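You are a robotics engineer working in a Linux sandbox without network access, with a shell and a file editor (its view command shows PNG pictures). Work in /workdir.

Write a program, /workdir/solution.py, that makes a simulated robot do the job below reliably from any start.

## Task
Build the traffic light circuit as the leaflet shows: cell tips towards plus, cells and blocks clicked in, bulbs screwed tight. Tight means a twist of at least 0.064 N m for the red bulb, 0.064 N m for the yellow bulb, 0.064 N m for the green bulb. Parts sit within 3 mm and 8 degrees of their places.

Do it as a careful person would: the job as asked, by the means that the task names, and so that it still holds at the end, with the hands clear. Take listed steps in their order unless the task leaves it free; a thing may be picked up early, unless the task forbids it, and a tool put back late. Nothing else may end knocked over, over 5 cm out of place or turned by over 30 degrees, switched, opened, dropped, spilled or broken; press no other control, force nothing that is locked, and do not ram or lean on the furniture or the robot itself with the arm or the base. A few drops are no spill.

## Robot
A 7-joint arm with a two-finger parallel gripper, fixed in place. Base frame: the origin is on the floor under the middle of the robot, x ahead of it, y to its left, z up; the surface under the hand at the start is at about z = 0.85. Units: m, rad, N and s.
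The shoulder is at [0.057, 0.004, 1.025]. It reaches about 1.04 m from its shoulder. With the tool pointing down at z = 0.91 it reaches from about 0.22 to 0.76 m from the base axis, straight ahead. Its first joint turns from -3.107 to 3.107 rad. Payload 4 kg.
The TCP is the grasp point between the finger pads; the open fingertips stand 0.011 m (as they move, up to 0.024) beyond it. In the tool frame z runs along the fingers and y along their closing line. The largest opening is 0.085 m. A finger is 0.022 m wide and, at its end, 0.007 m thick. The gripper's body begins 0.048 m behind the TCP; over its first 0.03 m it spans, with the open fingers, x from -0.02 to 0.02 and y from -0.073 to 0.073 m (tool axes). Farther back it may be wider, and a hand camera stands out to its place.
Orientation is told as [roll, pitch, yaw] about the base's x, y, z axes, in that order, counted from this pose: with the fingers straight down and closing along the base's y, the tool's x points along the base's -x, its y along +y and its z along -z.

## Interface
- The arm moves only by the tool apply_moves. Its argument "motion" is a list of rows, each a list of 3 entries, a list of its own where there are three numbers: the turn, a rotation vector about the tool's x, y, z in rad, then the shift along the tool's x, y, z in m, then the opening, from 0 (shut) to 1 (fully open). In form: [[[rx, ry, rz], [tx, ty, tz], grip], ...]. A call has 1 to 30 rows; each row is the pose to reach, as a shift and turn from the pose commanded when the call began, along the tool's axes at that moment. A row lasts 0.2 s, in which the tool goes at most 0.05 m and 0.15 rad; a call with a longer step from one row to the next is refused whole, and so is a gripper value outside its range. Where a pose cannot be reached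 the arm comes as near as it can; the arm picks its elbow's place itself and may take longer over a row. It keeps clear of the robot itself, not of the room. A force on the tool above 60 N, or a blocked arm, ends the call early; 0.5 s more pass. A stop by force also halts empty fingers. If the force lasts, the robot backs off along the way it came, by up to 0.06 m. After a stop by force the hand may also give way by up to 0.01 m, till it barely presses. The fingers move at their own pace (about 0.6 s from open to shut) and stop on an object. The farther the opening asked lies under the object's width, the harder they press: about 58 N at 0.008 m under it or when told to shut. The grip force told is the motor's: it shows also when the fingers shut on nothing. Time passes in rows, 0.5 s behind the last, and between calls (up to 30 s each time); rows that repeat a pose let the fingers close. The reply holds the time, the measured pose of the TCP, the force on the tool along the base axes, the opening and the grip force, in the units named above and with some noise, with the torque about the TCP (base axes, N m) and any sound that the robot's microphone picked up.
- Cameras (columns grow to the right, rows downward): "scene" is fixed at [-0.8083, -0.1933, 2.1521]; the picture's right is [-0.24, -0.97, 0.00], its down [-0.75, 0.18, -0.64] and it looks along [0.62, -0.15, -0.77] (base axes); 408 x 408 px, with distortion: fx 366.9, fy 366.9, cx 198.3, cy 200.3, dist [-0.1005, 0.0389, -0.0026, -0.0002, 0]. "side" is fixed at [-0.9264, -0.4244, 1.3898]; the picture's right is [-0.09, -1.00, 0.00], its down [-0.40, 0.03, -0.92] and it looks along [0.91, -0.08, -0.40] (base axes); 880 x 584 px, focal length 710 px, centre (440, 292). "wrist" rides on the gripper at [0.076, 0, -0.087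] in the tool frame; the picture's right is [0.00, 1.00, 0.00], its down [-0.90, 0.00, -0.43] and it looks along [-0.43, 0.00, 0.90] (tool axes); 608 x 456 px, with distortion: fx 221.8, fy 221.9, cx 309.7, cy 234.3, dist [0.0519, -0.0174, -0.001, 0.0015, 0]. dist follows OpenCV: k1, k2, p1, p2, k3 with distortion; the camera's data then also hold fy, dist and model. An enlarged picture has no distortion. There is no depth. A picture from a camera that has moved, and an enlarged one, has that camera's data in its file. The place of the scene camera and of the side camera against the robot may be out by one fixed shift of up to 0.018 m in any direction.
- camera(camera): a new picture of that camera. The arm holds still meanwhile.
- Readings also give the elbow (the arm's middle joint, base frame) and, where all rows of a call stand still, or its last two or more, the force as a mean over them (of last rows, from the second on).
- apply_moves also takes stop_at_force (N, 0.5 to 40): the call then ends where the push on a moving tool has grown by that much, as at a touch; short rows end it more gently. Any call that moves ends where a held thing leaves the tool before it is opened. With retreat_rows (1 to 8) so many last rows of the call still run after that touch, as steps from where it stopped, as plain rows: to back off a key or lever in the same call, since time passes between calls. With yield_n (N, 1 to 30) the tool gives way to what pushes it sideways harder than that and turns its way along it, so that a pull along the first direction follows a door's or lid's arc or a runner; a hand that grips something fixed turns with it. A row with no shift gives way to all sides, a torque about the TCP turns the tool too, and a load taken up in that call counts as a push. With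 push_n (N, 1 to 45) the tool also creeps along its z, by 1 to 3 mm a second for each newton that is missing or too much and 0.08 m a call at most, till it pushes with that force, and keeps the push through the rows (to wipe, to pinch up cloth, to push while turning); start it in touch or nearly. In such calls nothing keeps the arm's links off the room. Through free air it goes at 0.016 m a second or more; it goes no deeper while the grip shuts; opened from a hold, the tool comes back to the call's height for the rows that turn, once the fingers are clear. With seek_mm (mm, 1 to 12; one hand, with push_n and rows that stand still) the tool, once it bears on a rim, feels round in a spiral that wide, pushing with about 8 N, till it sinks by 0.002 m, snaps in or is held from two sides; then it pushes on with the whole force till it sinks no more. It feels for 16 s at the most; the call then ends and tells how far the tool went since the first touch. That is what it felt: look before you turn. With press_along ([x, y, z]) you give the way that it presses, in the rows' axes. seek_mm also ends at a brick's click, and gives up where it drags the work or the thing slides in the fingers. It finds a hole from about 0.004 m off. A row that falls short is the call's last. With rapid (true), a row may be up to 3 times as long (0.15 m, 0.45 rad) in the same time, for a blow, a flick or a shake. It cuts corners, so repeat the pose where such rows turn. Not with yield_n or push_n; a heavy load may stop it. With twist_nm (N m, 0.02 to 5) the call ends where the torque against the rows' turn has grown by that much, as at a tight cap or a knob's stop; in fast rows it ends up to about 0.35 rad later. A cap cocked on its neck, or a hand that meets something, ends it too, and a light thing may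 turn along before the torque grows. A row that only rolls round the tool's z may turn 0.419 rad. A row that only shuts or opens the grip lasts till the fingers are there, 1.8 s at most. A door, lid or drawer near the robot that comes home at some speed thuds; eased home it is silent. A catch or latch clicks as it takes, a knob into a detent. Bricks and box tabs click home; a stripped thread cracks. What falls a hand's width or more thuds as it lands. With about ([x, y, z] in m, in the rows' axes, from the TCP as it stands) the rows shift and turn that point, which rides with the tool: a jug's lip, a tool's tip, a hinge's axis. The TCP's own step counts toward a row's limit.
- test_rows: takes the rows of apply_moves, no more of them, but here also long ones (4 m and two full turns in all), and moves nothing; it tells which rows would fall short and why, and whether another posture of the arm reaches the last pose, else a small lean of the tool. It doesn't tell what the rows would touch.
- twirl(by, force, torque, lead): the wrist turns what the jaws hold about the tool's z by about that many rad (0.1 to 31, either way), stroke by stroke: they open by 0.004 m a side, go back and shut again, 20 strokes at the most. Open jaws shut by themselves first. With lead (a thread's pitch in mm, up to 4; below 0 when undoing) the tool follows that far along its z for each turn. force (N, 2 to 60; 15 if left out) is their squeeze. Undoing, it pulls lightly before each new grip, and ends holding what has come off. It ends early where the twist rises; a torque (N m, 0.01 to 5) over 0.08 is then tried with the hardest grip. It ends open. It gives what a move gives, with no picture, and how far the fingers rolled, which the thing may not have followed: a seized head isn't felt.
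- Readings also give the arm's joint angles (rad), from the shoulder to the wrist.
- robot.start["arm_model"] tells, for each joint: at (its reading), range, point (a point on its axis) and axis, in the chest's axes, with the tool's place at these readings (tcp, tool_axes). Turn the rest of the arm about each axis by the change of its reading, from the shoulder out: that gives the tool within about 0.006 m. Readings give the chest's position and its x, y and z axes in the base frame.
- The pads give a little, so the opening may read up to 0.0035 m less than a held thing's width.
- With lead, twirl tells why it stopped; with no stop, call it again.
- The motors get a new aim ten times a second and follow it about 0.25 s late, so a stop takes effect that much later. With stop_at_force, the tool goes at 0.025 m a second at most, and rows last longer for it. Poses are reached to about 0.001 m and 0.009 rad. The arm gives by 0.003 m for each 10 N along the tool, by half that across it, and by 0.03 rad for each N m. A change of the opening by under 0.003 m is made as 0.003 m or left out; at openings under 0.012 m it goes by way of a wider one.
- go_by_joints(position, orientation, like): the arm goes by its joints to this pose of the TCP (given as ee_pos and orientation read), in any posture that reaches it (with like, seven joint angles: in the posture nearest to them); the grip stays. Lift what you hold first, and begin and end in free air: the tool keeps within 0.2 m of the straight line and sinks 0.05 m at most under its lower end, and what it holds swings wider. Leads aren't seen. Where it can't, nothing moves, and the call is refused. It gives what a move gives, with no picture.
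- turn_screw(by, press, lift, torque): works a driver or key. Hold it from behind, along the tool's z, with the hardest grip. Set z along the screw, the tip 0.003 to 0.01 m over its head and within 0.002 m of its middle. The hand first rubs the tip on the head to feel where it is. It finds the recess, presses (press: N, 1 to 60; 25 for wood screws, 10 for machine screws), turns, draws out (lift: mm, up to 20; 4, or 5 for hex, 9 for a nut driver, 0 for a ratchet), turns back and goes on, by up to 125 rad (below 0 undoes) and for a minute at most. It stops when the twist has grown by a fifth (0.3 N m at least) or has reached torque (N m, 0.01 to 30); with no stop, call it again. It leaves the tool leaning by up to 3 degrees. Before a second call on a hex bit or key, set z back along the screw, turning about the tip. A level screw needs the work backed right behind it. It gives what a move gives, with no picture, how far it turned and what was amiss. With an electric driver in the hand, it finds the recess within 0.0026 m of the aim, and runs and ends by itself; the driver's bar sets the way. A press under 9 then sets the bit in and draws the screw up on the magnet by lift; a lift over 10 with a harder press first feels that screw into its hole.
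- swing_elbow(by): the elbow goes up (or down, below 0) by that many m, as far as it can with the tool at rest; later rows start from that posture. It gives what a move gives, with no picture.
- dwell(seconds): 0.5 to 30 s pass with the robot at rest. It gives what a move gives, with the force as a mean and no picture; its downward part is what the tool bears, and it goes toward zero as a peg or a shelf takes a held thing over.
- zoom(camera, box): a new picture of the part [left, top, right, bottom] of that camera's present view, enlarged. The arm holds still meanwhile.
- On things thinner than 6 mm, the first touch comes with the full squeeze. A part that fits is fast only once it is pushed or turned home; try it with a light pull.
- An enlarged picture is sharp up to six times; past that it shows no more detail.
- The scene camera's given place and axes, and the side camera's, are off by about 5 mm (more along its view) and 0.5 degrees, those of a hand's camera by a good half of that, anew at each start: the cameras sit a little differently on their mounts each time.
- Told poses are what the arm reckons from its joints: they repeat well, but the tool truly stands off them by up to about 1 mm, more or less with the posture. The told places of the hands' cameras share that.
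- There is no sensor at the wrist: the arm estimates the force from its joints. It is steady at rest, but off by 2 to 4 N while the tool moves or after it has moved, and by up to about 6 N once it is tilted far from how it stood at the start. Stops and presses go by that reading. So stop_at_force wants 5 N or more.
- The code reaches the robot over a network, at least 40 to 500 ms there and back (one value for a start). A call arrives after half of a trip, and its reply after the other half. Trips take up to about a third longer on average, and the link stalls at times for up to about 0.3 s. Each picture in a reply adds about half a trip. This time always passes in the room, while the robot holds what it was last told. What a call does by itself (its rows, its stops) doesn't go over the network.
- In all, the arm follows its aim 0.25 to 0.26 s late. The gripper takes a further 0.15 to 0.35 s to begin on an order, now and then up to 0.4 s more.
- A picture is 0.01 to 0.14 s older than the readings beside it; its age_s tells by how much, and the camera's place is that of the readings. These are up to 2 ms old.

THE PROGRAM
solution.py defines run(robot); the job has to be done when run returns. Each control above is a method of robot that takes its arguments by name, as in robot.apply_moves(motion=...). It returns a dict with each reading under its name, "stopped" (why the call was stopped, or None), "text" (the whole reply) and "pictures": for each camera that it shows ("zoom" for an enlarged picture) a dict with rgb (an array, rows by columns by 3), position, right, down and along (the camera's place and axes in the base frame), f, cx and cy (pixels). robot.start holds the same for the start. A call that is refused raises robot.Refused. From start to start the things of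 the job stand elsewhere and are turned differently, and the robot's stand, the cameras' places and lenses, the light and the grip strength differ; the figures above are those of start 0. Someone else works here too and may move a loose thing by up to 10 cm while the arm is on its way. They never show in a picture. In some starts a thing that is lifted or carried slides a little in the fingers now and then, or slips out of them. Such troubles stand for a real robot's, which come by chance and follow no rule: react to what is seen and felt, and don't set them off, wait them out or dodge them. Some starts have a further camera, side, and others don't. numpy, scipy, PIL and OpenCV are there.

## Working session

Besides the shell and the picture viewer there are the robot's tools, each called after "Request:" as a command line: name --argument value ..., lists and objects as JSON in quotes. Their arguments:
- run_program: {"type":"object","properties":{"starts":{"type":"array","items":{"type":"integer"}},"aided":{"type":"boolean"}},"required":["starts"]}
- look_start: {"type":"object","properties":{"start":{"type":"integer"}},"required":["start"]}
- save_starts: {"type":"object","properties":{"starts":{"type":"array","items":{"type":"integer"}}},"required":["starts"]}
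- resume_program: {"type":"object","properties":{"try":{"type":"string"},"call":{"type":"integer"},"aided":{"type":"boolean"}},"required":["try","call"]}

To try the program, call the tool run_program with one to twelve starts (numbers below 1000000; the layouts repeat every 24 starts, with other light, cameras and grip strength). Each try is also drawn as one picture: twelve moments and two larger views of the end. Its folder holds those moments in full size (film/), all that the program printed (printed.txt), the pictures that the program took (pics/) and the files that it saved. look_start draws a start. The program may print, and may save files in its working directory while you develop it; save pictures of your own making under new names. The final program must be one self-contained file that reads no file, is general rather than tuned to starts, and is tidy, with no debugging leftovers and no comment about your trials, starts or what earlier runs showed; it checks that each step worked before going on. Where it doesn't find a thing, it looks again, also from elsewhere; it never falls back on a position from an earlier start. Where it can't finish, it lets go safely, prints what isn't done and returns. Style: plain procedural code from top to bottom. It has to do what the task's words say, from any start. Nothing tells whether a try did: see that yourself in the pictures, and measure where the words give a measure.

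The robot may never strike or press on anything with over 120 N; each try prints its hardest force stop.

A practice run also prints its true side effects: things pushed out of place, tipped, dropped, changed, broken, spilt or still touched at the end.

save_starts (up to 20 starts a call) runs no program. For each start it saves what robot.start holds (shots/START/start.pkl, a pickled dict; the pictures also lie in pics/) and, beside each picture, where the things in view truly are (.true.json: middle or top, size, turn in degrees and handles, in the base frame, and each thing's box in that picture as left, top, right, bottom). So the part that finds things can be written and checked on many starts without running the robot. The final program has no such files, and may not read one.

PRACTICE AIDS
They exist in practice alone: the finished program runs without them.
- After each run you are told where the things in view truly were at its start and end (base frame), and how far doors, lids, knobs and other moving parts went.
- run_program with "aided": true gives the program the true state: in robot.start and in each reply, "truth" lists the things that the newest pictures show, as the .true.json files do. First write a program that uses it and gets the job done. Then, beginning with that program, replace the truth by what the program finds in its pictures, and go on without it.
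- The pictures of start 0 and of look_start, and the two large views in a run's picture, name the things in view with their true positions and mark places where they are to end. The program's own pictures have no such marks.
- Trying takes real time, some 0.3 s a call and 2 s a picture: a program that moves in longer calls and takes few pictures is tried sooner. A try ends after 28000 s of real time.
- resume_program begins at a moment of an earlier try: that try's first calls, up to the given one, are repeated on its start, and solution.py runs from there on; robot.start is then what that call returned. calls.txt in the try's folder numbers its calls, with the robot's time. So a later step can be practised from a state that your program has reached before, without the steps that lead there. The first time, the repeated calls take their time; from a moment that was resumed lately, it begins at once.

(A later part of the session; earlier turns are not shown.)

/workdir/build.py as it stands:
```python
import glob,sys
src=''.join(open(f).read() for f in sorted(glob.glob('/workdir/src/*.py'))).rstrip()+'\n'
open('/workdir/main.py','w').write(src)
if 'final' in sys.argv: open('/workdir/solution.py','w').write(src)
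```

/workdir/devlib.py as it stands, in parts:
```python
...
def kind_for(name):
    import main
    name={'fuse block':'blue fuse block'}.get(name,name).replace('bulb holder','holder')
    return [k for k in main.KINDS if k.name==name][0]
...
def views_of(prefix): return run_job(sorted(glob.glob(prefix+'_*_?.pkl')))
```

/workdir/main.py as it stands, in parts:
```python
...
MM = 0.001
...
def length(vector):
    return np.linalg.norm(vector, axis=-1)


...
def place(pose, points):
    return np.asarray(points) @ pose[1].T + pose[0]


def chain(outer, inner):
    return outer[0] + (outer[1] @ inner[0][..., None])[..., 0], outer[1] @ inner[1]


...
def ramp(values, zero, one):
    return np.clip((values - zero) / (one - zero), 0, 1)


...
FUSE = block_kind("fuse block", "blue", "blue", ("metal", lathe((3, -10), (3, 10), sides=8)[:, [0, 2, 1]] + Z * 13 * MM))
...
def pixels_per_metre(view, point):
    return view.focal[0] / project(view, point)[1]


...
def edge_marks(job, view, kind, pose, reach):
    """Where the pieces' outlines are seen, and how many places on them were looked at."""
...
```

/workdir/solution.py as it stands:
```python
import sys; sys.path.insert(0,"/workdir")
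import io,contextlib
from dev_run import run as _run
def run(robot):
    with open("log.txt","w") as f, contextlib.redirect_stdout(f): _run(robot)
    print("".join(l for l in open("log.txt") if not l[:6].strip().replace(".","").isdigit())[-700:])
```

```bash
cd /workdir; cat src/65_space.py src/70_plan.py; cat dev_run.py
```

```text
# ---------------------------------------------------------------- room for the hand

MARGINS = -2, 0, 2, 4, 7
MARGIN_PRICES = np.array([np.inf, 10, 4, 1.2, 0.3, 0])
HOVER = 45 * MM


def chart_room(job, without=None):
    """Height maps of all things but one part, with cells of half the size, each widened by one of MARGINS (cells)."""
    if job.clutter is None:
        job.clutter = map_clutter(job, job.far_views)
    heights = cv2.resize(job.clutter, None, fx=2, fy=2, interpolation=cv2.INTER_NEAREST)
    known = np.zeros_like(heights)
    for shape in sorted(known_shapes(job, without), key=lambda shape: shape[:, 2].max()):
        cv2.fillConvexPoly(known, hull_of(2 * map_cells(shape) + 0.5), shape[:, 2].max())
    heights = np.maximum(heights, known)
    job.room = [(cv2.dilate if margin > 0 else cv2.erode)(heights, cv2.getStructuringElement(
        cv2.MORPH_ELLIPSE, (2 * abs(margin) + 1,) * 2)) for margin in MARGINS]


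def margins_kept(job, poses, points, headroom):
    """For each pose, how many of the widened maps the points stay above."""
    kept, size = np.full(len(poses[0]), len(MARGINS)), len(job.room[0])
    for first in range(0, len(kept), 500):
        positions, rotations = (part.astype(np.float32) for part in select(poses, slice(first, first + 500)))
        spots = rotations @ points.T.astype(np.float32) + positions[..., None]
        columns, rows = np.clip((spots[:, :2] + MAP_HALF) * (2 / CELL_SIZE) + 1, 0, size - 1).astype(np.int32).swapaxes(0, 1)
        cells, heights, owners = (rows * size + columns).ravel(), spots[:, 2].ravel() - headroom, None
        for level in reversed(range(len(MARGINS))):
            low = np.flatnonzero(heights < job.room[level].ravel()[cells])
            cells, heights, owners = cells[low], heights[low], low // len(points) if owners is None else owners[low]
            kept[first + owners] = level
    return kept


def fingertip(gap):
    """How far the fingertips stand beyond the TCP."""
    return np.sqrt(0.057 ** 2 - (gap / 2 - 0.0055) ** 2) - 0.033


def skin(low, high, step):
    points = grid(*[np.linspace(a, b, int(np.ceil((b - a) / step)) + 1) for a, b in zip(low, high)])
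    return points[((points == low) | (points == high)).any(1)] * MM


def hand_points(gap):
    """Points on the fingers, the gripper, its camera and the wrist, in the tool frame."""
    tip, y = fingertip(gap) / MM, gap / 2 / MM
    finger = np.vstack([skin((-11, y, tip - 27), (11, y + 7, tip), 5.5), skin((-7, y + 7, tip - 39), (7, y + 13, tip - 7), 8),
                        skin((-18, y + 2, tip - 57), (18, y + 31, tip - 39), 18), skin((-21, 40, -95), (21, 70, -62), 21),
                        skin((-21, y + 20, -62), (21, y + 42, -42), 22)])
    camera = skin((-3, -15, -3), (28, 15, 28), 11) @ turn(Y * 25 * DEG) + np.array([75, 0, -115]) * MM
    body = lathe(*[(41, z) for z in range(-98, -140, -18)], *[(50, z) for z in range(-150, -361, -30)], sides=12)
    return np.vstack([finger, finger * [1, -1, 1], camera, body, skin((-23, -44, -98), (23, 44, -45), 22),
                      skin((-56, -15, -123), (-30, 15, -80), 15), skin((35, -49, -168), (75, 49, -132), 20)])


def way_out(pose):
    """The most upright direction in which the open fingers slide off a part."""
    closing = pose[1][..., 1]
    return unit(Z - closing[..., 2:] * closing)


def hand_prices(job, tools, gap):
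    """How awkward each tool pose is, for its tilt, the arm's reach and the room round it; inf if impossible."""
    low_side, skew, plumb = tools[1][:, 2].T
    spare = np.minimum(*[posture(job.arm, shifted(tools, way_out(tools) * rise))[1] for rise in (0, HOVER)])
    prices = np.where(spare > 0, 2 * np.maximum(0.25 - spare, 0), np.inf)
    prices += (np.arccos(np.clip(-plumb, -1, 1)) / (60 * DEG)) ** 2 * np.where(low_side < 0, 1.8, 1) + 6 * skew ** 2
    kept = np.full(len(prices), len(MARGINS))
    for rise in (0, HOVER / 3, HOVER):
        tried = np.isfinite(prices) & (kept > 0) & ((rise == 0) | (np.abs(skew) > 0.06))
        poses = select(shifted(tools, way_out(tools) * rise), tried)
        kept[tried] = np.minimum(kept[tried], margins_kept(job, poses, hand_points(gap), 1.4 * MM))
    return prices + MARGIN_PRICES[kept]


def way_over(job, goal):
    """Poses up from the tool and across to above the goal, no higher than the things on the way ask for."""
    points = hand_points(job.gap)
    if job.held:
        points = np.vstack([points, *shapes_of(job.held.kind, job.hold)])
    for level in np.r_[np.arange(max(job.tool[0][2], goal[0][2]), 1.27, 0.02), 1.27]:
        start, end = (within_reach(job.arm, shifted(pose, Z * (level - pose[0][2]))) for pose in (job.tool, goal))
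        path = swing_path(job, start, end)
        fine = [pose for a, b in zip([start] + path, path) for pose in between(a, b, 0.01, 0.05)]
        if job.room is None or margins_kept(job, stack(fine), points, 15 * MM).min() == len(MARGINS):
            break
    return between(job.tool, start) + [start] * int(apart(job.tool, start)[0] > 0.01) + path


def travel(job, goal):
    """Goes up, across and down to the goal."""
    for attempt in range(4):
        if attempt == 2 or abs(job.reply["joint angles"][2]) > 2:
            unwind(job)
        there = follow(job, way_over(job, goal))
        if job.reply["stopped"]:
            break
        lift_elbow(job, 0.07 if there else 0.02)
        if there and (apart(job.tool, goal)[0] < 3 * MM or move(job, goal, 0.025)):
            return
        if job.reply["stopped"]:
            break
    raise Trouble(f"the arm did not get there: {job.reply['stopped'] or 'out of reach'}")


# ---------------------------------------------------------------- choosing grips and places

SPARE_GAP = 8 * MM
LYING = np.column_stack([Y, Z, X])


def grips_of(kind):
    """Ways to hold a part: the tool's poses in its frame, the width held and a price for a poor hold."""
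    ways = {"cell": [(X, 26, 0, (10, 7, 4), (-8, -3, 0, 3, 8), 0), (Z, 50, 0, (10, 7, 4), (-4, 0, 4), 1)],
            "bulb": [(X, 26.6, 0, (6, 3.5), (-3, 0, 3), 0), (Z, 45, -6.6, (8, 5), (-5, 0, 5), 2.5)]
            }.get(kind.family, [(X, 24, 0, (7, 4, 1), (-6, 0, 6), 0), (Y, 40, 0, (7, 4, 1), (-6, 0, 6), 0.1)])
    grips = []
    for closing, width, middle, depths, shifts, price in ways:
        alongs = [X] if closing is Z else turn(closing * np.arange(0, 181, 7.5)[:, None] * DEG) @ -Z
        for along, side, depth, shift in product(alongs, (-1, 1), depths, shifts):
            axes = np.column_stack([np.cross(side * closing, along), side * closing, along])
            position = closing * middle * MM + axes @ [shift * MM, 0, depth * MM - fingertip(width * MM)]
            grips.append((position, axes, width * MM, price + 0.06 * (depths[0] - depth) + 0.03 * abs(shift)))
    positions, rotations, widths, prices = stack(grips)
    return Record(poses=(positions, rotations), widths=widths, prices=prices)


def rolled_towards(pose, direction):
    """A round part's pose, rolled about its axis to have its x nearest to the direction."""
    x, y, _ = direction @ pose[1]
    return pose[0], pose[1] @ turn(Z * np.arctan2(y, x))


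def grip_prices(job, kind, pose, grips, most_tilt, most_skew):
    """For each grip, the lowest price of having the hand on a part at this pose, and the tool's pose for it."""
    count = 36 if is_round(kind) else 2
    twins = pose[1] @ turn(Z * np.arange(count)[:, None] * 2 * np.pi / count)
    tools = chain((pose[0], twins[:, None]), grips.poses)
    upright = (-tools[1][..., 2, 2] > np.cos(most_tilt)) & (np.abs(tools[1][..., 2, 1]) < np.sin(most_skew))
    prices = np.full(upright.shape, np.inf)
    for width in np.unique(grips.widths):
        tried = upright & (grips.widths == width)
        if tried.any():
            prices[tried] = hand_prices(job, select(tools, tried), width + SPARE_GAP)
    return prices.min(0), select(tools, (prices.argmin(0), np.arange(len(grips.widths))))


def pose_of(spot):
    return chain(spot.base.pose, spot.slot)


def holes_for(job, kind):
    """Spots in the trays where a part of this kind stands upright."""
    if kind is CELL:
        return []
    bulb = kind.family == "bulb"
    return [Record(base=tray, slot=shifted((hole, np.eye(3)), Z * (16 if bulb else 10) * MM), use="stand", price=1.0)
            for tray in job.trays for hole in (tray.plan.bulbs if bulb else tray.plan.blocks)]


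def beds_for(job, part):
    """Spots on the most open stretches of the trays where the part can be laid down."""
    rests = [(13.2, LYING, 1.2)] if is_round(part.kind) else [(12, turn(Y * np.pi / 2), 1.2), (20, turn(X * np.pi / 2), 2)]
    others = [other.pose[0] for other in job.parts if other is not part and other.pose is not None]
    spots = []
    for tray in job.trays:
        things = [place(invert(tray.pose), point) for point in others] + [*tray.plan.bulbs, *tray.plan.nubs, Z]
        points = grid([-70, 0, 70], [-55, 0, 55], [0]) * MM
        room = np.minimum(length(points[:, None] - things).min(1), 0.08) - 0.1 * length(points)
        room -= 0.1 * np.abs(polar(job.arm, place(tray.pose, points))[1] - 0.5)
        for point, (height, rest, price), yaw in product(points[np.argsort(-room)[:2]], rests, range(0, 360, 45)):
            spots.append(Record(base=tray, slot=(point + Z * height * MM, turn(Z * yaw * DEG) @ rest), use="lay", price=price))
    return spots


def is_free(job, kind, spot):
    """Whether nothing lies on a tray where the part would go."""
    reach = np.vstack(shapes_of(kind, (np.zeros(3), pose_of(spot)[1])))[::4] * [1, 1, 0]
    points = np.vstack([reach * share for share in (0.3, 0.7, 1.0)]) + Z * (TRAY_TOP - pose_of(spot)[0][2])
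    return margins_kept(job, stack([(pose_of(spot)[0], np.eye(3))]), points, -2 * MM)[0] > 3


def spot_prices(job, part, spot, grips):
    """As grip_prices, for putting the part at a spot; into the board it goes only with the hand near upright."""
    prices, tools = grip_prices(job, part.kind, pose_of(spot), grips, (26 if spot.use == "fit" else 61) * DEG, 8 * DEG)
    return prices + (spot.use == "fit") * 24 * (1 + tools[1][:, 2, 2]), tools


def rate_spots(job, part, grips):
    """The spots where the part may go next, each with the price of the way from there on, and each grip's best."""
    spots = [Record(base=job.board, slot=part.slot, use="fit", price=0.0)]
    spots += [spot for spot in holes_for(job, part.kind) + beds_for(job, part) if is_free(job, part.kind, spot)]
    table = np.array([spot_prices(job, part, spot, grips)[0] for spot in spots])
    fees = np.array([spot.price + 0.5 * length(pose_of(spot)[0] - part.pose[0]) for spot in spots])
    values = np.r_[0, np.full(len(spots) - 1, np.inf)]
    for _ in range(3):
        values[1:] = (fees + (table + grips.prices + (table + values[:, None]).min(0)).min(1))[1:]
    for spot, value in zip(spots, values):
        spot.value = value
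    return spots, table + values[:, None]


def choose_grip(job, part):
    """The best way to take the part: the tool's pose, the width held, the spots rated and the one in mind."""
    kind, grips = part.kind, grips_of(part.kind)
    spots, onward = rate_spots(job, part, grips)
    pose = rolled_towards(part.pose, np.cross(Z, part.pose[1][:, 2])) if is_round(kind) else part.pose
    slants = [np.zeros(3)] + [axis * angle * DEG for axis, angle in product(np.eye(3), (-24, -12, 12, 24))]
    best = Record(price=np.inf)
    for slant in slants:
        prices, tools = grip_prices(job, kind, (pose[0], pose[1] @ turn(slant)), grips, 63 * DEG, 32 * DEG)
        prices += grips.prices + onward.min(0) + 9 * length(slant)
        for position, rotation in part.failed_grips:
            prices += 3 * ((length(tools[0] - position) < 12 * MM) & ((tools[1] * rotation).sum((1, 2)) > 2.9))
        k = prices.argmin()
        if prices[k] < best.price:
            best = Record(price=prices[k], tool=select(tools, k), width=grips.widths[k], spots=spots,
                          spot=spots[onward[:, k].argmin()])
    if best.price == np.inf:
        raise Trouble("there is no room for the hand to take it")
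    return best


def choose_spot(job, part, spots):
    """The best spot for the part as it sits in the hand, with its slot turned the way that it is to go in."""
    grip = Record(poses=stack([invert(job.hold)]), widths=np.array([job.gap]))
    offers = [spot_prices(job, part, spot, grip) for spot in spots]
    totals = [prices[0] + spot.value for spot, (prices, _) in zip(spots, offers)]
    k = np.argmin(totals)
    if totals[k] == np.inf:
        raise Trouble("there is no room to put it down as it sits in the hand")
    slot = chain(invert(spots[k].base.pose), chain(select(offers[k][1], 0), job.hold))
    return Record(base=spots[k].base, slot=slot, use=spots[k].use, choice=spots[k])


"dev wrapper: logs and saves pictures"
import sys,os,time,pickle,traceback; sys.path.insert(0,'/workdir')
import numpy as np, cv2
import main as m, devlib
N=[0]; J=[None]
def desc(tool):
    t=np.degrees(np.arccos(min(1,-tool[1][2,2]))); return '%+.0f/%.0f'%(t*(1 if tool[1][2,0]>=0 else -1),np.degrees(np.arcsin(abs(tool[1][2,1]))))
def log(*a):
    j=J[0]; print('%6.1f'%(j.reply.get('clock',0) if j else 0),*a,flush=True)
def wrap(name,after=None,before=None):
    f=getattr(m,name)
    def g(*a,**k):
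        b=before(*a,**k) if before else None
        try: r=f(*a,**k)
        except m.Trouble:
            if after and name in('look_at_hand','reach_for'): dump(name+'_bad')
            raise
        if after: after(r,b,*a,**k)
        return r
    setattr(m,name,g)
VIEWS=[]
def dump(tag,n=1,kind=None,pose=None):
    j=J[0]; N[0]+=1; ims=[]
    for i,v in enumerate(VIEWS[-n:]):
        devlib.save('d%03d_%s_%d'%(N[0],tag,i),v,kind=kind and kind.name,fit=pose,hold=getattr(j,'hold',None),balance=getattr(j,'balance',None),bases=[b.pose for b in(j.board,*j.trays)])
        ims.append(devlib.overlay(j,v,kind,pose) if kind else v.rgb)
    cv2.imwrite('d%03d_%s.jpg'%(N[0],tag),np.hstack(ims)[...,::-1]); return 'd%03d'%N[0]
def mm(v): return np.round(np.array(v)*1000,1).tolist()
def versus(kind,pose):
    T=[t for t in TRUTH.values() if t['name'].replace('bulb holder','holder') in kind.name or t['name']==kind.name]
    if not T: return ''
    c=devlib.true_centre(kind,pose); t=min(T,key=lambda t:np.linalg.norm(c-t['centre']))
    return 'err%s tt%s'%(np.round((c-t['centre'])*1000).astype(int).tolist(),t['tilt'])
TRUTH={}
def a_view(r,b,job,pic):
    J[0]=job; VIEWS.append(r); del VIEWS[:-40]
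class Spy:
    def __init__(s,r): s.r=r
    def __getattr__(s,n):
        f=getattr(s.r,n)
        if n not in('zoom','camera'): return f
        def g(**k):
            reply=f(**k)
            if reply.get('truth'): TRUTH.clear(); TRUTH.update(enumerate(reply['truth']))
            return reply
        return g
wrap('make_view',a_view)
SH=[None]
def a_fit(r,b,*a,**k): SH[0]=(r[1],a[2],r[0])
wrap('fit_edges',a_fit)
LASTID=[None]
wrap('identify',lambda r,b,*a:LASTID.__setitem__(0,r))
wrap('calibrate',lambda r,b,job,v:log('calibrate %.2f'%r,'score %.2f'%job.board.score,mm(job.board.pose[0]),mm(job.mount_error[0]),np.round(m.turn_of(job.mount_error[1])/m.DEG,2)))
def a_survey(r,b,job):
    log('survey',[mm(t.pose[0][:2]) for t in job.trays],'missing',[p.kind.name for p in job.parts if p.pose is None])
    cv2.imwrite('map%d.jpg'%job.surveys,devlib.show_heights(job,job.room[1],half=(0.65,0.36))[...,::-1])
    os.makedirs('sv%d'%job.surveys,exist_ok=True)
    for i,v in enumerate(VIEWS[-38:]): devlib.save('sv%d/%02d'%(job.surveys,i),v,balance=job.balance,bases=[b.pose for b in(job.board,*job.trays)])
wrap('survey',a_survey)
def a_look_for(r,b,job,part,point):
    f=LASTID[0]; f=f if f.share else None
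    log('look_for',part.kind.name,r,f and '%s sh%.2f v%.0f tilt%.0f r%.2f'%(f.kind.name if f.kind is not part.kind else '',f.share,f.value,np.degrees(np.arccos(f.pose[1][2,2])),m.polar(job.arm,f.pose[0])[1]),f and mm(f.pose[0]-point),versus(part.kind,part.pose) if r else '',dump('look',3,f and f.kind,f and f.pose))
wrap('look_for',a_look_for)
wrap('choose_grip',lambda r,b,job,part:log('  grip %.1f w%.0f %s m%d > %s'%(r.price,r.width*1000,desc(r.tool),m.margins_kept(job,m.stack([r.tool]),m.hand_points(r.width+m.SPARE_GAP),0.0014)[0],r.spot.use)))
wrap('choose_spot',lambda r,b,job,part,s:log('  spot',r.use,desc(m.chain(m.pose_of(r),m.invert(job.hold)))))
wrap('reach_for',lambda r,b,job,part,tool,w:log('  reached sh%.2f'%SH[0][0],mm(job.tool[0]-tool[0]),job.reply['stopped'] or '',dump('reach',1,part.kind,SH[0][2])))
wrap('take',lambda r,b,job,part:log('  took gap %.1f %.0fN'%(job.gap*1000,job.reply['grip_force']),job.reply['stopped'] or '','q3 %.2f'%job.reply['joint angles'][2]))
def a_hand(r,b,job):
    k=job.held.kind; p=m.chain(r.tool,job.hold)
    log('  hand sh%.2f'%m.fit_edges(job,[r],k,p,m.UNMOVED)[1],mm(job.hold[0]-b[0]),np.round(m.turn_of(job.hold[1]@b[1].T)/m.DEG,1).tolist(),versus(k,p),dump('hand',1,k,p))
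wrap('look_at_hand',a_hand,lambda job:job.hold)
FF=[None]
wrap('fit_flat',lambda r,b,*a:FF.__setitem__(0,r))
wrap('refit',lambda r,b,base,v:log('    refit',base.name[:5],'%d/%d'%FF[0][1:],mm((FF[0][0][0]-b[0])[:2]),'%.2f'%np.degrees(m.wrap(m.yaw_of(FF[0][0])-m.yaw_of(b)))),lambda base,v:base.pose)
G=[None]
wrap('line_up',lambda r,b,job,s:G.__setitem__(0,r))
def a_follow(r,b,job,poses,**o):
    if 'seek_mm' in o: log('  SOUGHT left %.1f'%((job.tool[0][2]-G[0][0][2])*1000),mm(job.tool[0]-b[0]),(job.reply['stopped'] or '')[:60],job.sounds)
    elif 'stop_at_force' in o and (not r or G[0] is not None and abs(poses[-1][0]-G[0][0]).max()<.004): log('  touch left %.1f'%((job.tool[0][2]-poses[-1][0][2])*1000),np.round(job.reply['wrist_force']).tolist(),'STOP' if not r else '',job.sounds)
    elif job.reply['stopped']: log('  STOPPED',job.reply['stopped'][:90],np.round(job.reply['wrist_force']).tolist(),mm(job.tool[0]))
wrap('follow',a_follow,lambda job,*a,**k:job.tool)

FM=[0]
def a_keep(r,b,job,reply):
    FM[0]=max(FM[0],reply['wrist_force'][2])
    if reply.get('heard') and reply['heard']!='snap': log('    HEARD',reply['heard'])
    if 'out of reach' in reply['text'] and 'short by' in reply['text']: log('    SHORT',reply['text'].split('out of reach')[1][33:120].split('\n')[0],np.round(reply['joint angles'],1).tolist())
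    if 'fingers rolled' in reply: log('  twirl',reply['fingers rolled'],reply['stopped'],mm(job.tool[0])[2])
wrap('keep',a_keep)
wrap('press',lambda r,b,job,s:log('  pressed',r,'sank %.1f'%((b-job.tool[0][2])*1000),'max %.0f now %.0f'%(FM[0],job.reply['wrist_force'][2])),lambda job,s:(FM.__setitem__(0,0),job.tool[0][2])[1])
wrap('twist_felt',lambda r,b,job:log('  twist %.2f'%r))
wrap('unwind',lambda r,b,job:log('  UNWIND from',np.round(b,2).tolist(),'to',np.round(job.reply['joint angles'],2).tolist()),lambda job:job.reply['joint angles'])
def a_inspect(r,b,job,parts,point,radius):
    for p in parts:
        seat=m.chain(job.board.pose,p.slot)
        log('inspect',p.kind.name,'in' if p.seen_in else 'NOT IN','fast' if p.fast else '',mm(p.pose[0]-seat[0]),'%.0fdeg'%np.degrees(np.arccos(min(1,p.pose[1][:,2]@seat[1][:,2]))),'sh%.2f c%.2f'%(m.fit_edges(job,VIEWS[-3:],p.kind,p.pose,m.IN_LINE)[1],np.median([m.coloured_share(job,v,p.kind,p.pose) for v in VIEWS[-3:]])),dump('insp',3,p.kind,p.pose) if len(parts)==1 else '')
    if len(parts)>1: dump('final',3)
wrap('inspect',a_inspect)
def run(robot):
    t=time.process_time(); w=time.time()
    m.run(Spy(robot)); log('cpu %.0f wall %.0f'%(time.process_time()-t,time.time()-w))
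```

```bash
cd /workdir; cat devlib.py | head -120; cat t_hand.py; cat mkdev.sh; grep -E "hand|took|touch|SOUGHT|pressed" runs/021_start0/log.txt | cut -c1-110 | head -48
```

```text
import pickle,cv2,os,glob,numpy as np
from types import SimpleNamespace as Record
def save(tag,v,**kw):
    d={k:x for k,x in vars(v).items() if k in('rgb','told','pose','focal','centre','dist','tool','gap')}; d['rgb']=cv2.imencode('.png',d['rgb'])[1]; d.update(kw); pickle.dump(d,open(tag+'.pkl','wb'))
def load(f):
    d=pickle.load(open(f if f.endswith('.pkl') else f+'.pkl','rb')); d['rgb']=cv2.imdecode(d['rgb'],1); return Record(**d)
def tile(ims,cols,out='/workdir/pics/m.png',w=None):
    if w: ims=[cv2.resize(i,(w,int(i.shape[0]*w/i.shape[1])),interpolation=cv2.INTER_AREA) for i in ims]
    H=max(i.shape[0] for i in ims);W=max(i.shape[1] for i in ims)
    M=np.zeros((H*((len(ims)+cols-1)//cols),W*cols,3),np.uint8)
    for k,i in enumerate(ims):
        if i.ndim==2: i=np.dstack([i]*3)
        M[k//cols*H:k//cols*H+i.shape[0],k%cols*W:k%cols*W+i.shape[1]]=i
    cv2.imwrite(out,M[...,::-1])
STARTS=(0,3,5,7,8,11,13,16,20)
def kind_for(name):
    import main
    name={'fuse block':'blue fuse block'}.get(name,name).replace('bulb holder','holder')
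    return [k for k in main.KINDS if k.name==name][0]
def overlay(job,v,kind,pose,marks=False):
    import main
    im=v.rgb.copy(); L=main.drawn(job,v,kind,pose[0][None],pose[1][None],1.0)[0]
    e=(L!=np.roll(L,1,0))|(L!=np.roll(L,1,1)); im[e]=(255,0,255)
    if marks:
        for m in main.edge_marks(job,v,kind,pose,0.0015)[0]:
            for p in m.pixels: cv2.circle(im,tuple(np.rint(p).astype(int).tolist()),1,(0,255,255),-1)
    return im
PAL=dict(red=(255,0,0),yellow=(255,230,0),green=(0,220,0),teal=(0,200,220),blue=(30,30,255),black=(130,0,160),white=(255,255,255),wood=(110,80,50))
def paint(c): return np.clip(sum(c[k][...,None]*np.array(p) for k,p in PAL.items()),0,255).astype(np.uint8)
def true_centre(kind,pose):
    import main
    P=np.vstack([p.points for p in kind.pieces]); return main.place(pose,(P.min(0)+P.max(0))/2)
def dev_full(s):
    "offline job from the collector data"
    import main as m
    st=pickle.load(open(f'/workdir/shots/{s}/start.pkl','rb'))
    job=Record(arm=m.read_arm(st),held=None)
    bp,job.mount_error=pickle.load(open(f'/workdir/data/{s}/calib.pk','rb'))
    job.board=Record(pose=m.level_pose(*bp[0][:2],m.BOARD_TOP,m.yaw_of(bp)),half=m.BOARD_HALF,boxes=[((*-m.BOARD_HALF,-.02),(*m.BOARD_HALF,0)),*np.array(m.CRADLE)*m.MM],markers=[m.print_marks])
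    def get(tag):
        v=load(f'/workdir/data/{s}/{tag}'); v.pose=m.chain(v.told,job.mount_error); return v
    job.get=get
    job.balance=m.white_balance([get(f'cal{k}') for k in range(4)],job.board)
    job.trays=[Record(pose=p,plan=pl,half=m.TRAY_HALF,markers=[m.rim_marks,m.hole_marks],boxes=[((*-m.TRAY_HALF,-.018),(*m.TRAY_HALF,0))]+[(n-.003,n+(.003,.003,.006)) for n in pl.nubs]) for p,pl in zip(pickle.load(open(f'/workdir/data/{s}/trays.pk','rb')),(m.BULB_TRAY,m.PLUG_TRAY))]
    P=pickle.load(open(f'/workdir/data/{s}/poses.pk','rb'))
    job.found=[Record(kind=kind_for(load(f'/workdir/data/{s}/p{i:02d}_0').truth['name']),pose=P[s,i]) for i in range(12)]
    job.clutter=np.load(f'/workdir/data/{s}/H.npy')
    return job
def show_heights(job,H,top=0.2,half=(0.75,0.42),step=0.0016):
    import main
    y=main.yaw_of(job.trays[0].pose); k=H.shape[0]/920
    P=main.plane_points(main.level_pose(*(job.board.pose[0]+0.1*job.trays[0].pose[1][:,1])[:2],0,y),half,step)
    h=cv2.remap(H,(k*main.map_cells(P)).astype(np.float32),None,cv2.INTER_NEAREST)[::-1]-main.TABLE
    im=cv2.applyColorMap((np.clip(h/top,0,1)*255).astype(np.uint8),cv2.COLORMAP_TURBO)[...,::-1].copy(); im[np.abs(h)<1e-4]=200; im[h<-0.01]=90
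    return im
def run_job(files):
    "offline job and views from the pictures that dev_run saved"
    import main as m
    vs=[load(f) for f in files]; v=vs[0]
    job=Record(balance=v.balance,held=None)
    job.board=Record(pose=v.bases[0],half=m.BOARD_HALF,markers=[m.print_marks],name='board')
    job.trays=[Record(pose=p,plan=pl,half=m.TRAY_HALF,markers=[m.rim_marks,m.hole_marks],name='tray',boxes=[((*-m.TRAY_HALF,-.018),(*m.TRAY_HALF,0))]) for p,pl in zip(v.bases[1:],(m.BULB_TRAY,m.PLUG_TRAY))]
    return job,vs
def views_of(prefix): return run_job(sorted(glob.glob(prefix+'_*_?.pkl')))
import sys,glob,numpy as np,main as m,devlib,time
from main import *
np.set_printoptions(precision=1,suppress=True)
rng=np.random.default_rng(0)
for d in sys.argv[2:]:
    job,(v,)=devlib.views_of('runs/'+sys.argv[1]+'/'+d); k=devlib.kind_for(v.kind) if v.kind!='blue fuse block' else FUSE
    job.held=Record(kind=k); job.gap=.024; job.reply={'grip_force':50}; m.enlarged_picture=lambda *a:v
    job.hold=v.hold; m.look_at_hand(job); job.hold=m.chain(m.invert(v.tool),m.fit_edges(job,[v],k,m.chain(v.tool,job.hold),SLID,v.tool[1])[0]); h0=job.hold; E=[]; t=time.time()
    for i in range(14):
        sl=rng.uniform(-1,1,3)*[6*MM,8*MM,20*DEG]*(.4 if i<6 else 1)-[0,3*MM*(i>5),0]
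        job.hold=m.nudged(h0,np.array([sl[0],0,sl[1],0,sl[2],0]))
        m.look_at_hand(job); a=m.apart(h0,job.hold); E.append('%.0f/%.0f'%(a[0]*1000,a[1]/DEG))
    print(d,k.name,' '.join(E),'%.2fs'%((time.time()-t)/14))
#!/bin/sh
# freezes the present source into a dev solution.py
cd /workdir && python3 build.py && printf 'import sys; sys.path.insert(0,"/workdir")\nimport io,contextlib\nfrom dev_run import run as _run\ndef run(robot):\n    with open("log.txt","w") as f, contextlib.redirect_stdout(f): _run(robot)\n    print("".join(l for l in open("log.txt") if not l[:6].strip().replace(".","").isdigit())[-700:])\n' > solution.py
 156.4   took gap 25.2 57N  q3 0.78
 156.4   hand sh0.90 [-0.4, -1.0, 0.7] [-0.0, 0.2, 0.0] err[-1, 1, -2] tt0 d003
 162.2   hand sh0.80 [-0.0, 0.0, 0.1] [-0.0, -0.0, -0.0] err[0, 0, -1] tt2 d004
 164.0   hand sh0.86 [0.0, -0.0, 0.0] [-0.0, -0.1, 0.0] err[0, 0, -2] tt2 d005
 167.5   touch left 4.2 [0.0, -1.0, 5.0]  
 171.2   pressed True sank 5.4 max 12 now 0
 213.1   took gap 25.7 58N  q3 0.49
 213.1   hand sh0.93 [-2.1, 0.4, -0.2] [0.0, 0.1, 0.0] err[-1, 0, -1] tt1 d009
 218.1   hand sh0.76 [-0.2, -0.0, 0.2] [0.0, -0.2, -0.0] err[-1, 1, 0] tt2 d010
 219.9   hand sh0.80 [0.0, 0.1, -0.1] [0.0, -0.1, -0.0] err[-1, 1, 0] tt2 d011
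 223.8   touch left 4.7 [0.0, -1.0, -5.0] STOP 
 228.3   pressed True sank 4.7 max 10 now -4
 266.0   took gap 24.0 58N  q3 -0.02
 266.0   hand sh0.95 [0.2, 1.5, 1.2] [0.0, 0.3, -0.0] err[-1, 0, -1] tt0 d015
 269.4   hand sh0.85 [-0.1, 0.0, 0.1] [0.0, 0.1, -0.0] err[-1, 0, -2] tt0 d016
 271.2   hand sh0.93 [-0.1, -0.0, 0.2] [0.0, 0.1, -0.0] err[-1, 1, -1] tt0 d017
 274.8   touch left 0.3 [1.0, 1.0, 0.0]  
 280.3   pressed True sank 1.2 max 28 now -3
 317.1   took gap 24.0 58N  q3 -0.40
 317.1   hand sh0.79 [0.3, 0.3, 0.4] [0.0, -0.3, -0.0] err[-1, 0, 0] tt0 d021
 319.9   hand sh0.83 [-0.0, 0.0, 0.0] [0.0, 0.1, -0.0] err[0, 0, -1] tt0 d022
 321.7   hand sh0.81 [0.0, 0.0, 0.0] [-0.0, 0.1, 0.0] err[0, 0, 0] tt1 d023
 325.6   touch left 5.1 [1.0, 0.0, 0.0] STOP 
 331.0   pressed True sank 5.7 max 18 now -1
 366.3   took gap 24.0 58N  q3 -0.30
 366.3   hand sh0.94 [-1.2, 1.5, -0.7] [0.1, -0.1, 0.0] err[1, 1, 0] tt126 d027
 375.0   hand sh0.93 [-0.0, -0.1, 0.2] [0.0, -0.1, -0.1] err[-1, 0, 0] tt90 d028
 376.7   hand sh0.90 [-0.0, -0.0, 0.1] [0.0, -0.1, -0.0] err[-1, 1, 0] tt90 d029
 380.4   touch left -0.4 [1.0, 1.0, 3.0]  
 417.9   took gap 24.0 58N  q3 -0.40
 417.9   hand sh0.91 [-0.2, 0.9, 1.3] [-0.1, 4.0, -0.0] err[2, 2, 0] tt90 d032
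 423.9   hand sh0.85 [-1.1, -0.0, -0.1] [-0.1, -4.2, 0.0] err[1, 0, 0] tt4 d033
 425.7   hand sh0.74 [-1.1, -0.0, -2.0] [-0.0, -8.8, 0.1] err[0, 1, 1] tt0 d034
 425.7   hand sh0.74 [0.0, 0.0, 0.0] [0.0, 0.2, -0.0] err[0, 1, 1] tt1 d035
yellow holder: there is no room to put it down as it sits in the hand
 425.7   hand sh0.75 [0.0, -0.0, 0.0] [-0.0, 0.1, -0.0] err[0, 1, 1] tt0 d036
yellow holder: there is no room to put it down as it sits in the hand
 425.7   hand sh0.73 [0.0, 0.0, -0.0] [0.0, 0.1, -0.0] err[0, 1, 1] tt0 d037
yellow holder: there is no room to put it down as it sits in the hand
 471.7   took gap 24.0 57N  q3 0.09
 471.7   hand sh0.78 [-0.1, 1.3, 0.1] [0.0, 0.2, 0.0] err[1, 1, 0] tt90 d040
 477.7   hand sh0.88 [-0.1, -0.0, 0.1] [-0.0, 0.2, -0.0] err[0, 1, -1] tt0 d041
 479.5   hand sh0.75 [-0.8, 0.0, -1.2] [-0.0, -5.7, 0.0] err[1, 0, 0] tt0 d042
 482.8   touch left 14.0 [-2.0, 2.0, -3.0] STOP 
 488.5   SOUGHT left 3.1 [0.7, -1.7, -10.9] stopped in row 2: it sank and bears again, or is held from t 
 516.3   touch left -0.1 [-1.0, 0.0, -2.0]  
 519.0   took gap 24.0 58N  q3 0.02
 519.0   hand sh0.74 [-1.4, 0.2, -0.0] [0.0, -0.5, -0.0] err[0, 1, 0] tt0 d045
```

```bash
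cd /workdir; cat > t_same.py <<'E'
import re,sys,numpy as np,cv2,main as m,devlib
from main import *
run=sys.argv[1]; groups=[]
for l in open(f'runs/{run}/log.txt'):
    if 'took' in l: groups.append([])
    if ' hand sh' in l and groups: groups[-1].append(l.split()[-1])
def seen(job,v,k,hold,reach=1.5*MM):
    marks,_=edge_marks(job,v,k,chain(v.tool,hold),reach)
    return np.vstack([q.pixels for q in marks]),np.concatenate([ramp(q.strengths,0,.15)*q.normals[:,1]**2 for q in marks])
def same(a,b,tol):
    d=length(a[0][:,None]-b[0]).min(1); return a[1]@(d<tol)/a[1].sum()
for g in groups:
    out=[]
    for i,d in enumerate(g[:5]):
        job,(v,)=devlib.views_of(f'runs/{run}/{d}'); k=devlib.kind_for(v.kind) if v.kind!='blue fuse block' else FUSE
        if i==0: hold=v.hold; ref=seen(job,v,k,hold); px=pixels_per_metre(v,place(v.tool,hold[0]))*MM; continue
        r=[same(ref,seen(job,v,k,hold),0.4*px)]
        rgb=v.rgb
        for s in (0.6,1.2,2.5):
            v.rgb=cv2.warpAffine(rgb,np.float32([[1,0,0],[0,1,-s*px]]),rgb.shape[1::-1],borderMode=cv2.BORDER_REPLICATE); del v.colours
            r.append(same(ref,seen(job,v,k,hold),0.4*px))
        out.append('/'.join('%2.0f'%(100*x) for x in r))
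    print(g[0],k.name[:12].ljust(12),'%.1fpx'%px,'  '.join(out))
E
python3 t_same.py 021_start0
```

```text
d003 round cell   3.6px 87/15/ 8/11  94/15/ 5/10
d009 round cell   3.5px 76/ 4/ 4/ 3  70/ 4/ 5/ 3
d015 blue fuse bl 3.5px 78/25/ 7/ 3  98/ 8/ 7/ 3
d021 red holder   3.5px 100/ 9/ 4/ 1  96/ 9/ 4/ 3
d027 yellow holde 3.6px 94/ 6/ 2/ 2  92/ 4/ 2/ 2
d032 yellow holde 3.6px 67/13/11/11  70/24/10/16  68/23/ 9/18  66/23/10/18
d040 yellow holde 3.6px 59/25/16/15  58/13/ 6/24
d045 yellow holde 3.6px 89/15/10/ 3  95/ 9/ 1/11
d051 green holder 3.5px 88/16/ 8/ 4  93/13/ 5/ 9
d057 red bulb     3.2px 69/ 9/ 7/ 6  68/ 9/ 6/ 4  66/13/ 8/ 4  63/16/ 6/ 2
d074 yellow bulb  3.5px 59/29/20/12  59/20/22/21  59/19/21/21  69/27/22/14
d084 green bulb   3.6px 70/30/13/ 3  63/13/ 7/ 3  65/11/ 6/ 3  84/17/ 8/ 2
d094 red button b 3.5px 98/12/ 7/ 1  97/12/ 6/ 1
d100 yellow butto 3.4px 85/ 9/ 4/ 2  81/ 9/ 8/ 2
d105 yellow butto 3.4px 88/ 8/ 9/ 5  83/ 7/ 5/ 7
d110 yellow butto 3.5px 98/12/12/ 7  100/11/ 9/ 7
d116 green button 3.6px 96/ 8/ 3/ 7  96/ 6/ 2/ 5
d121 green button 3.4px 80/12/10/ 9  80/12/11/ 9
d126 green button 3.5px 98/10/ 5/ 7  92/10/ 4/ 7  98/12/ 5/ 7  98/10/ 4/ 7
d140 green button 3.5px 93/13/ 4/ 7  95/12/ 3/ 7  92/15/ 4/ 3  95/12/ 3/ 7
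d148 green button 3.5px 95/10/ 4/ 7  92/ 9/ 4/ 7  95/14/ 6/ 7  95/11/ 4/ 7
d167 green button 3.5px 95/10/ 4/ 7  93/10/ 4/ 7  96/27/ 4/ 3  95/12/ 4/ 7
d181 green button 3.5px 93/14/ 3/ 7  93/14/ 4/ 7  94/14/ 4/ 7  93/13/ 3/ 8
d195 green button 3.5px 93/10/ 4/ 6  90/10/ 3/ 6
```

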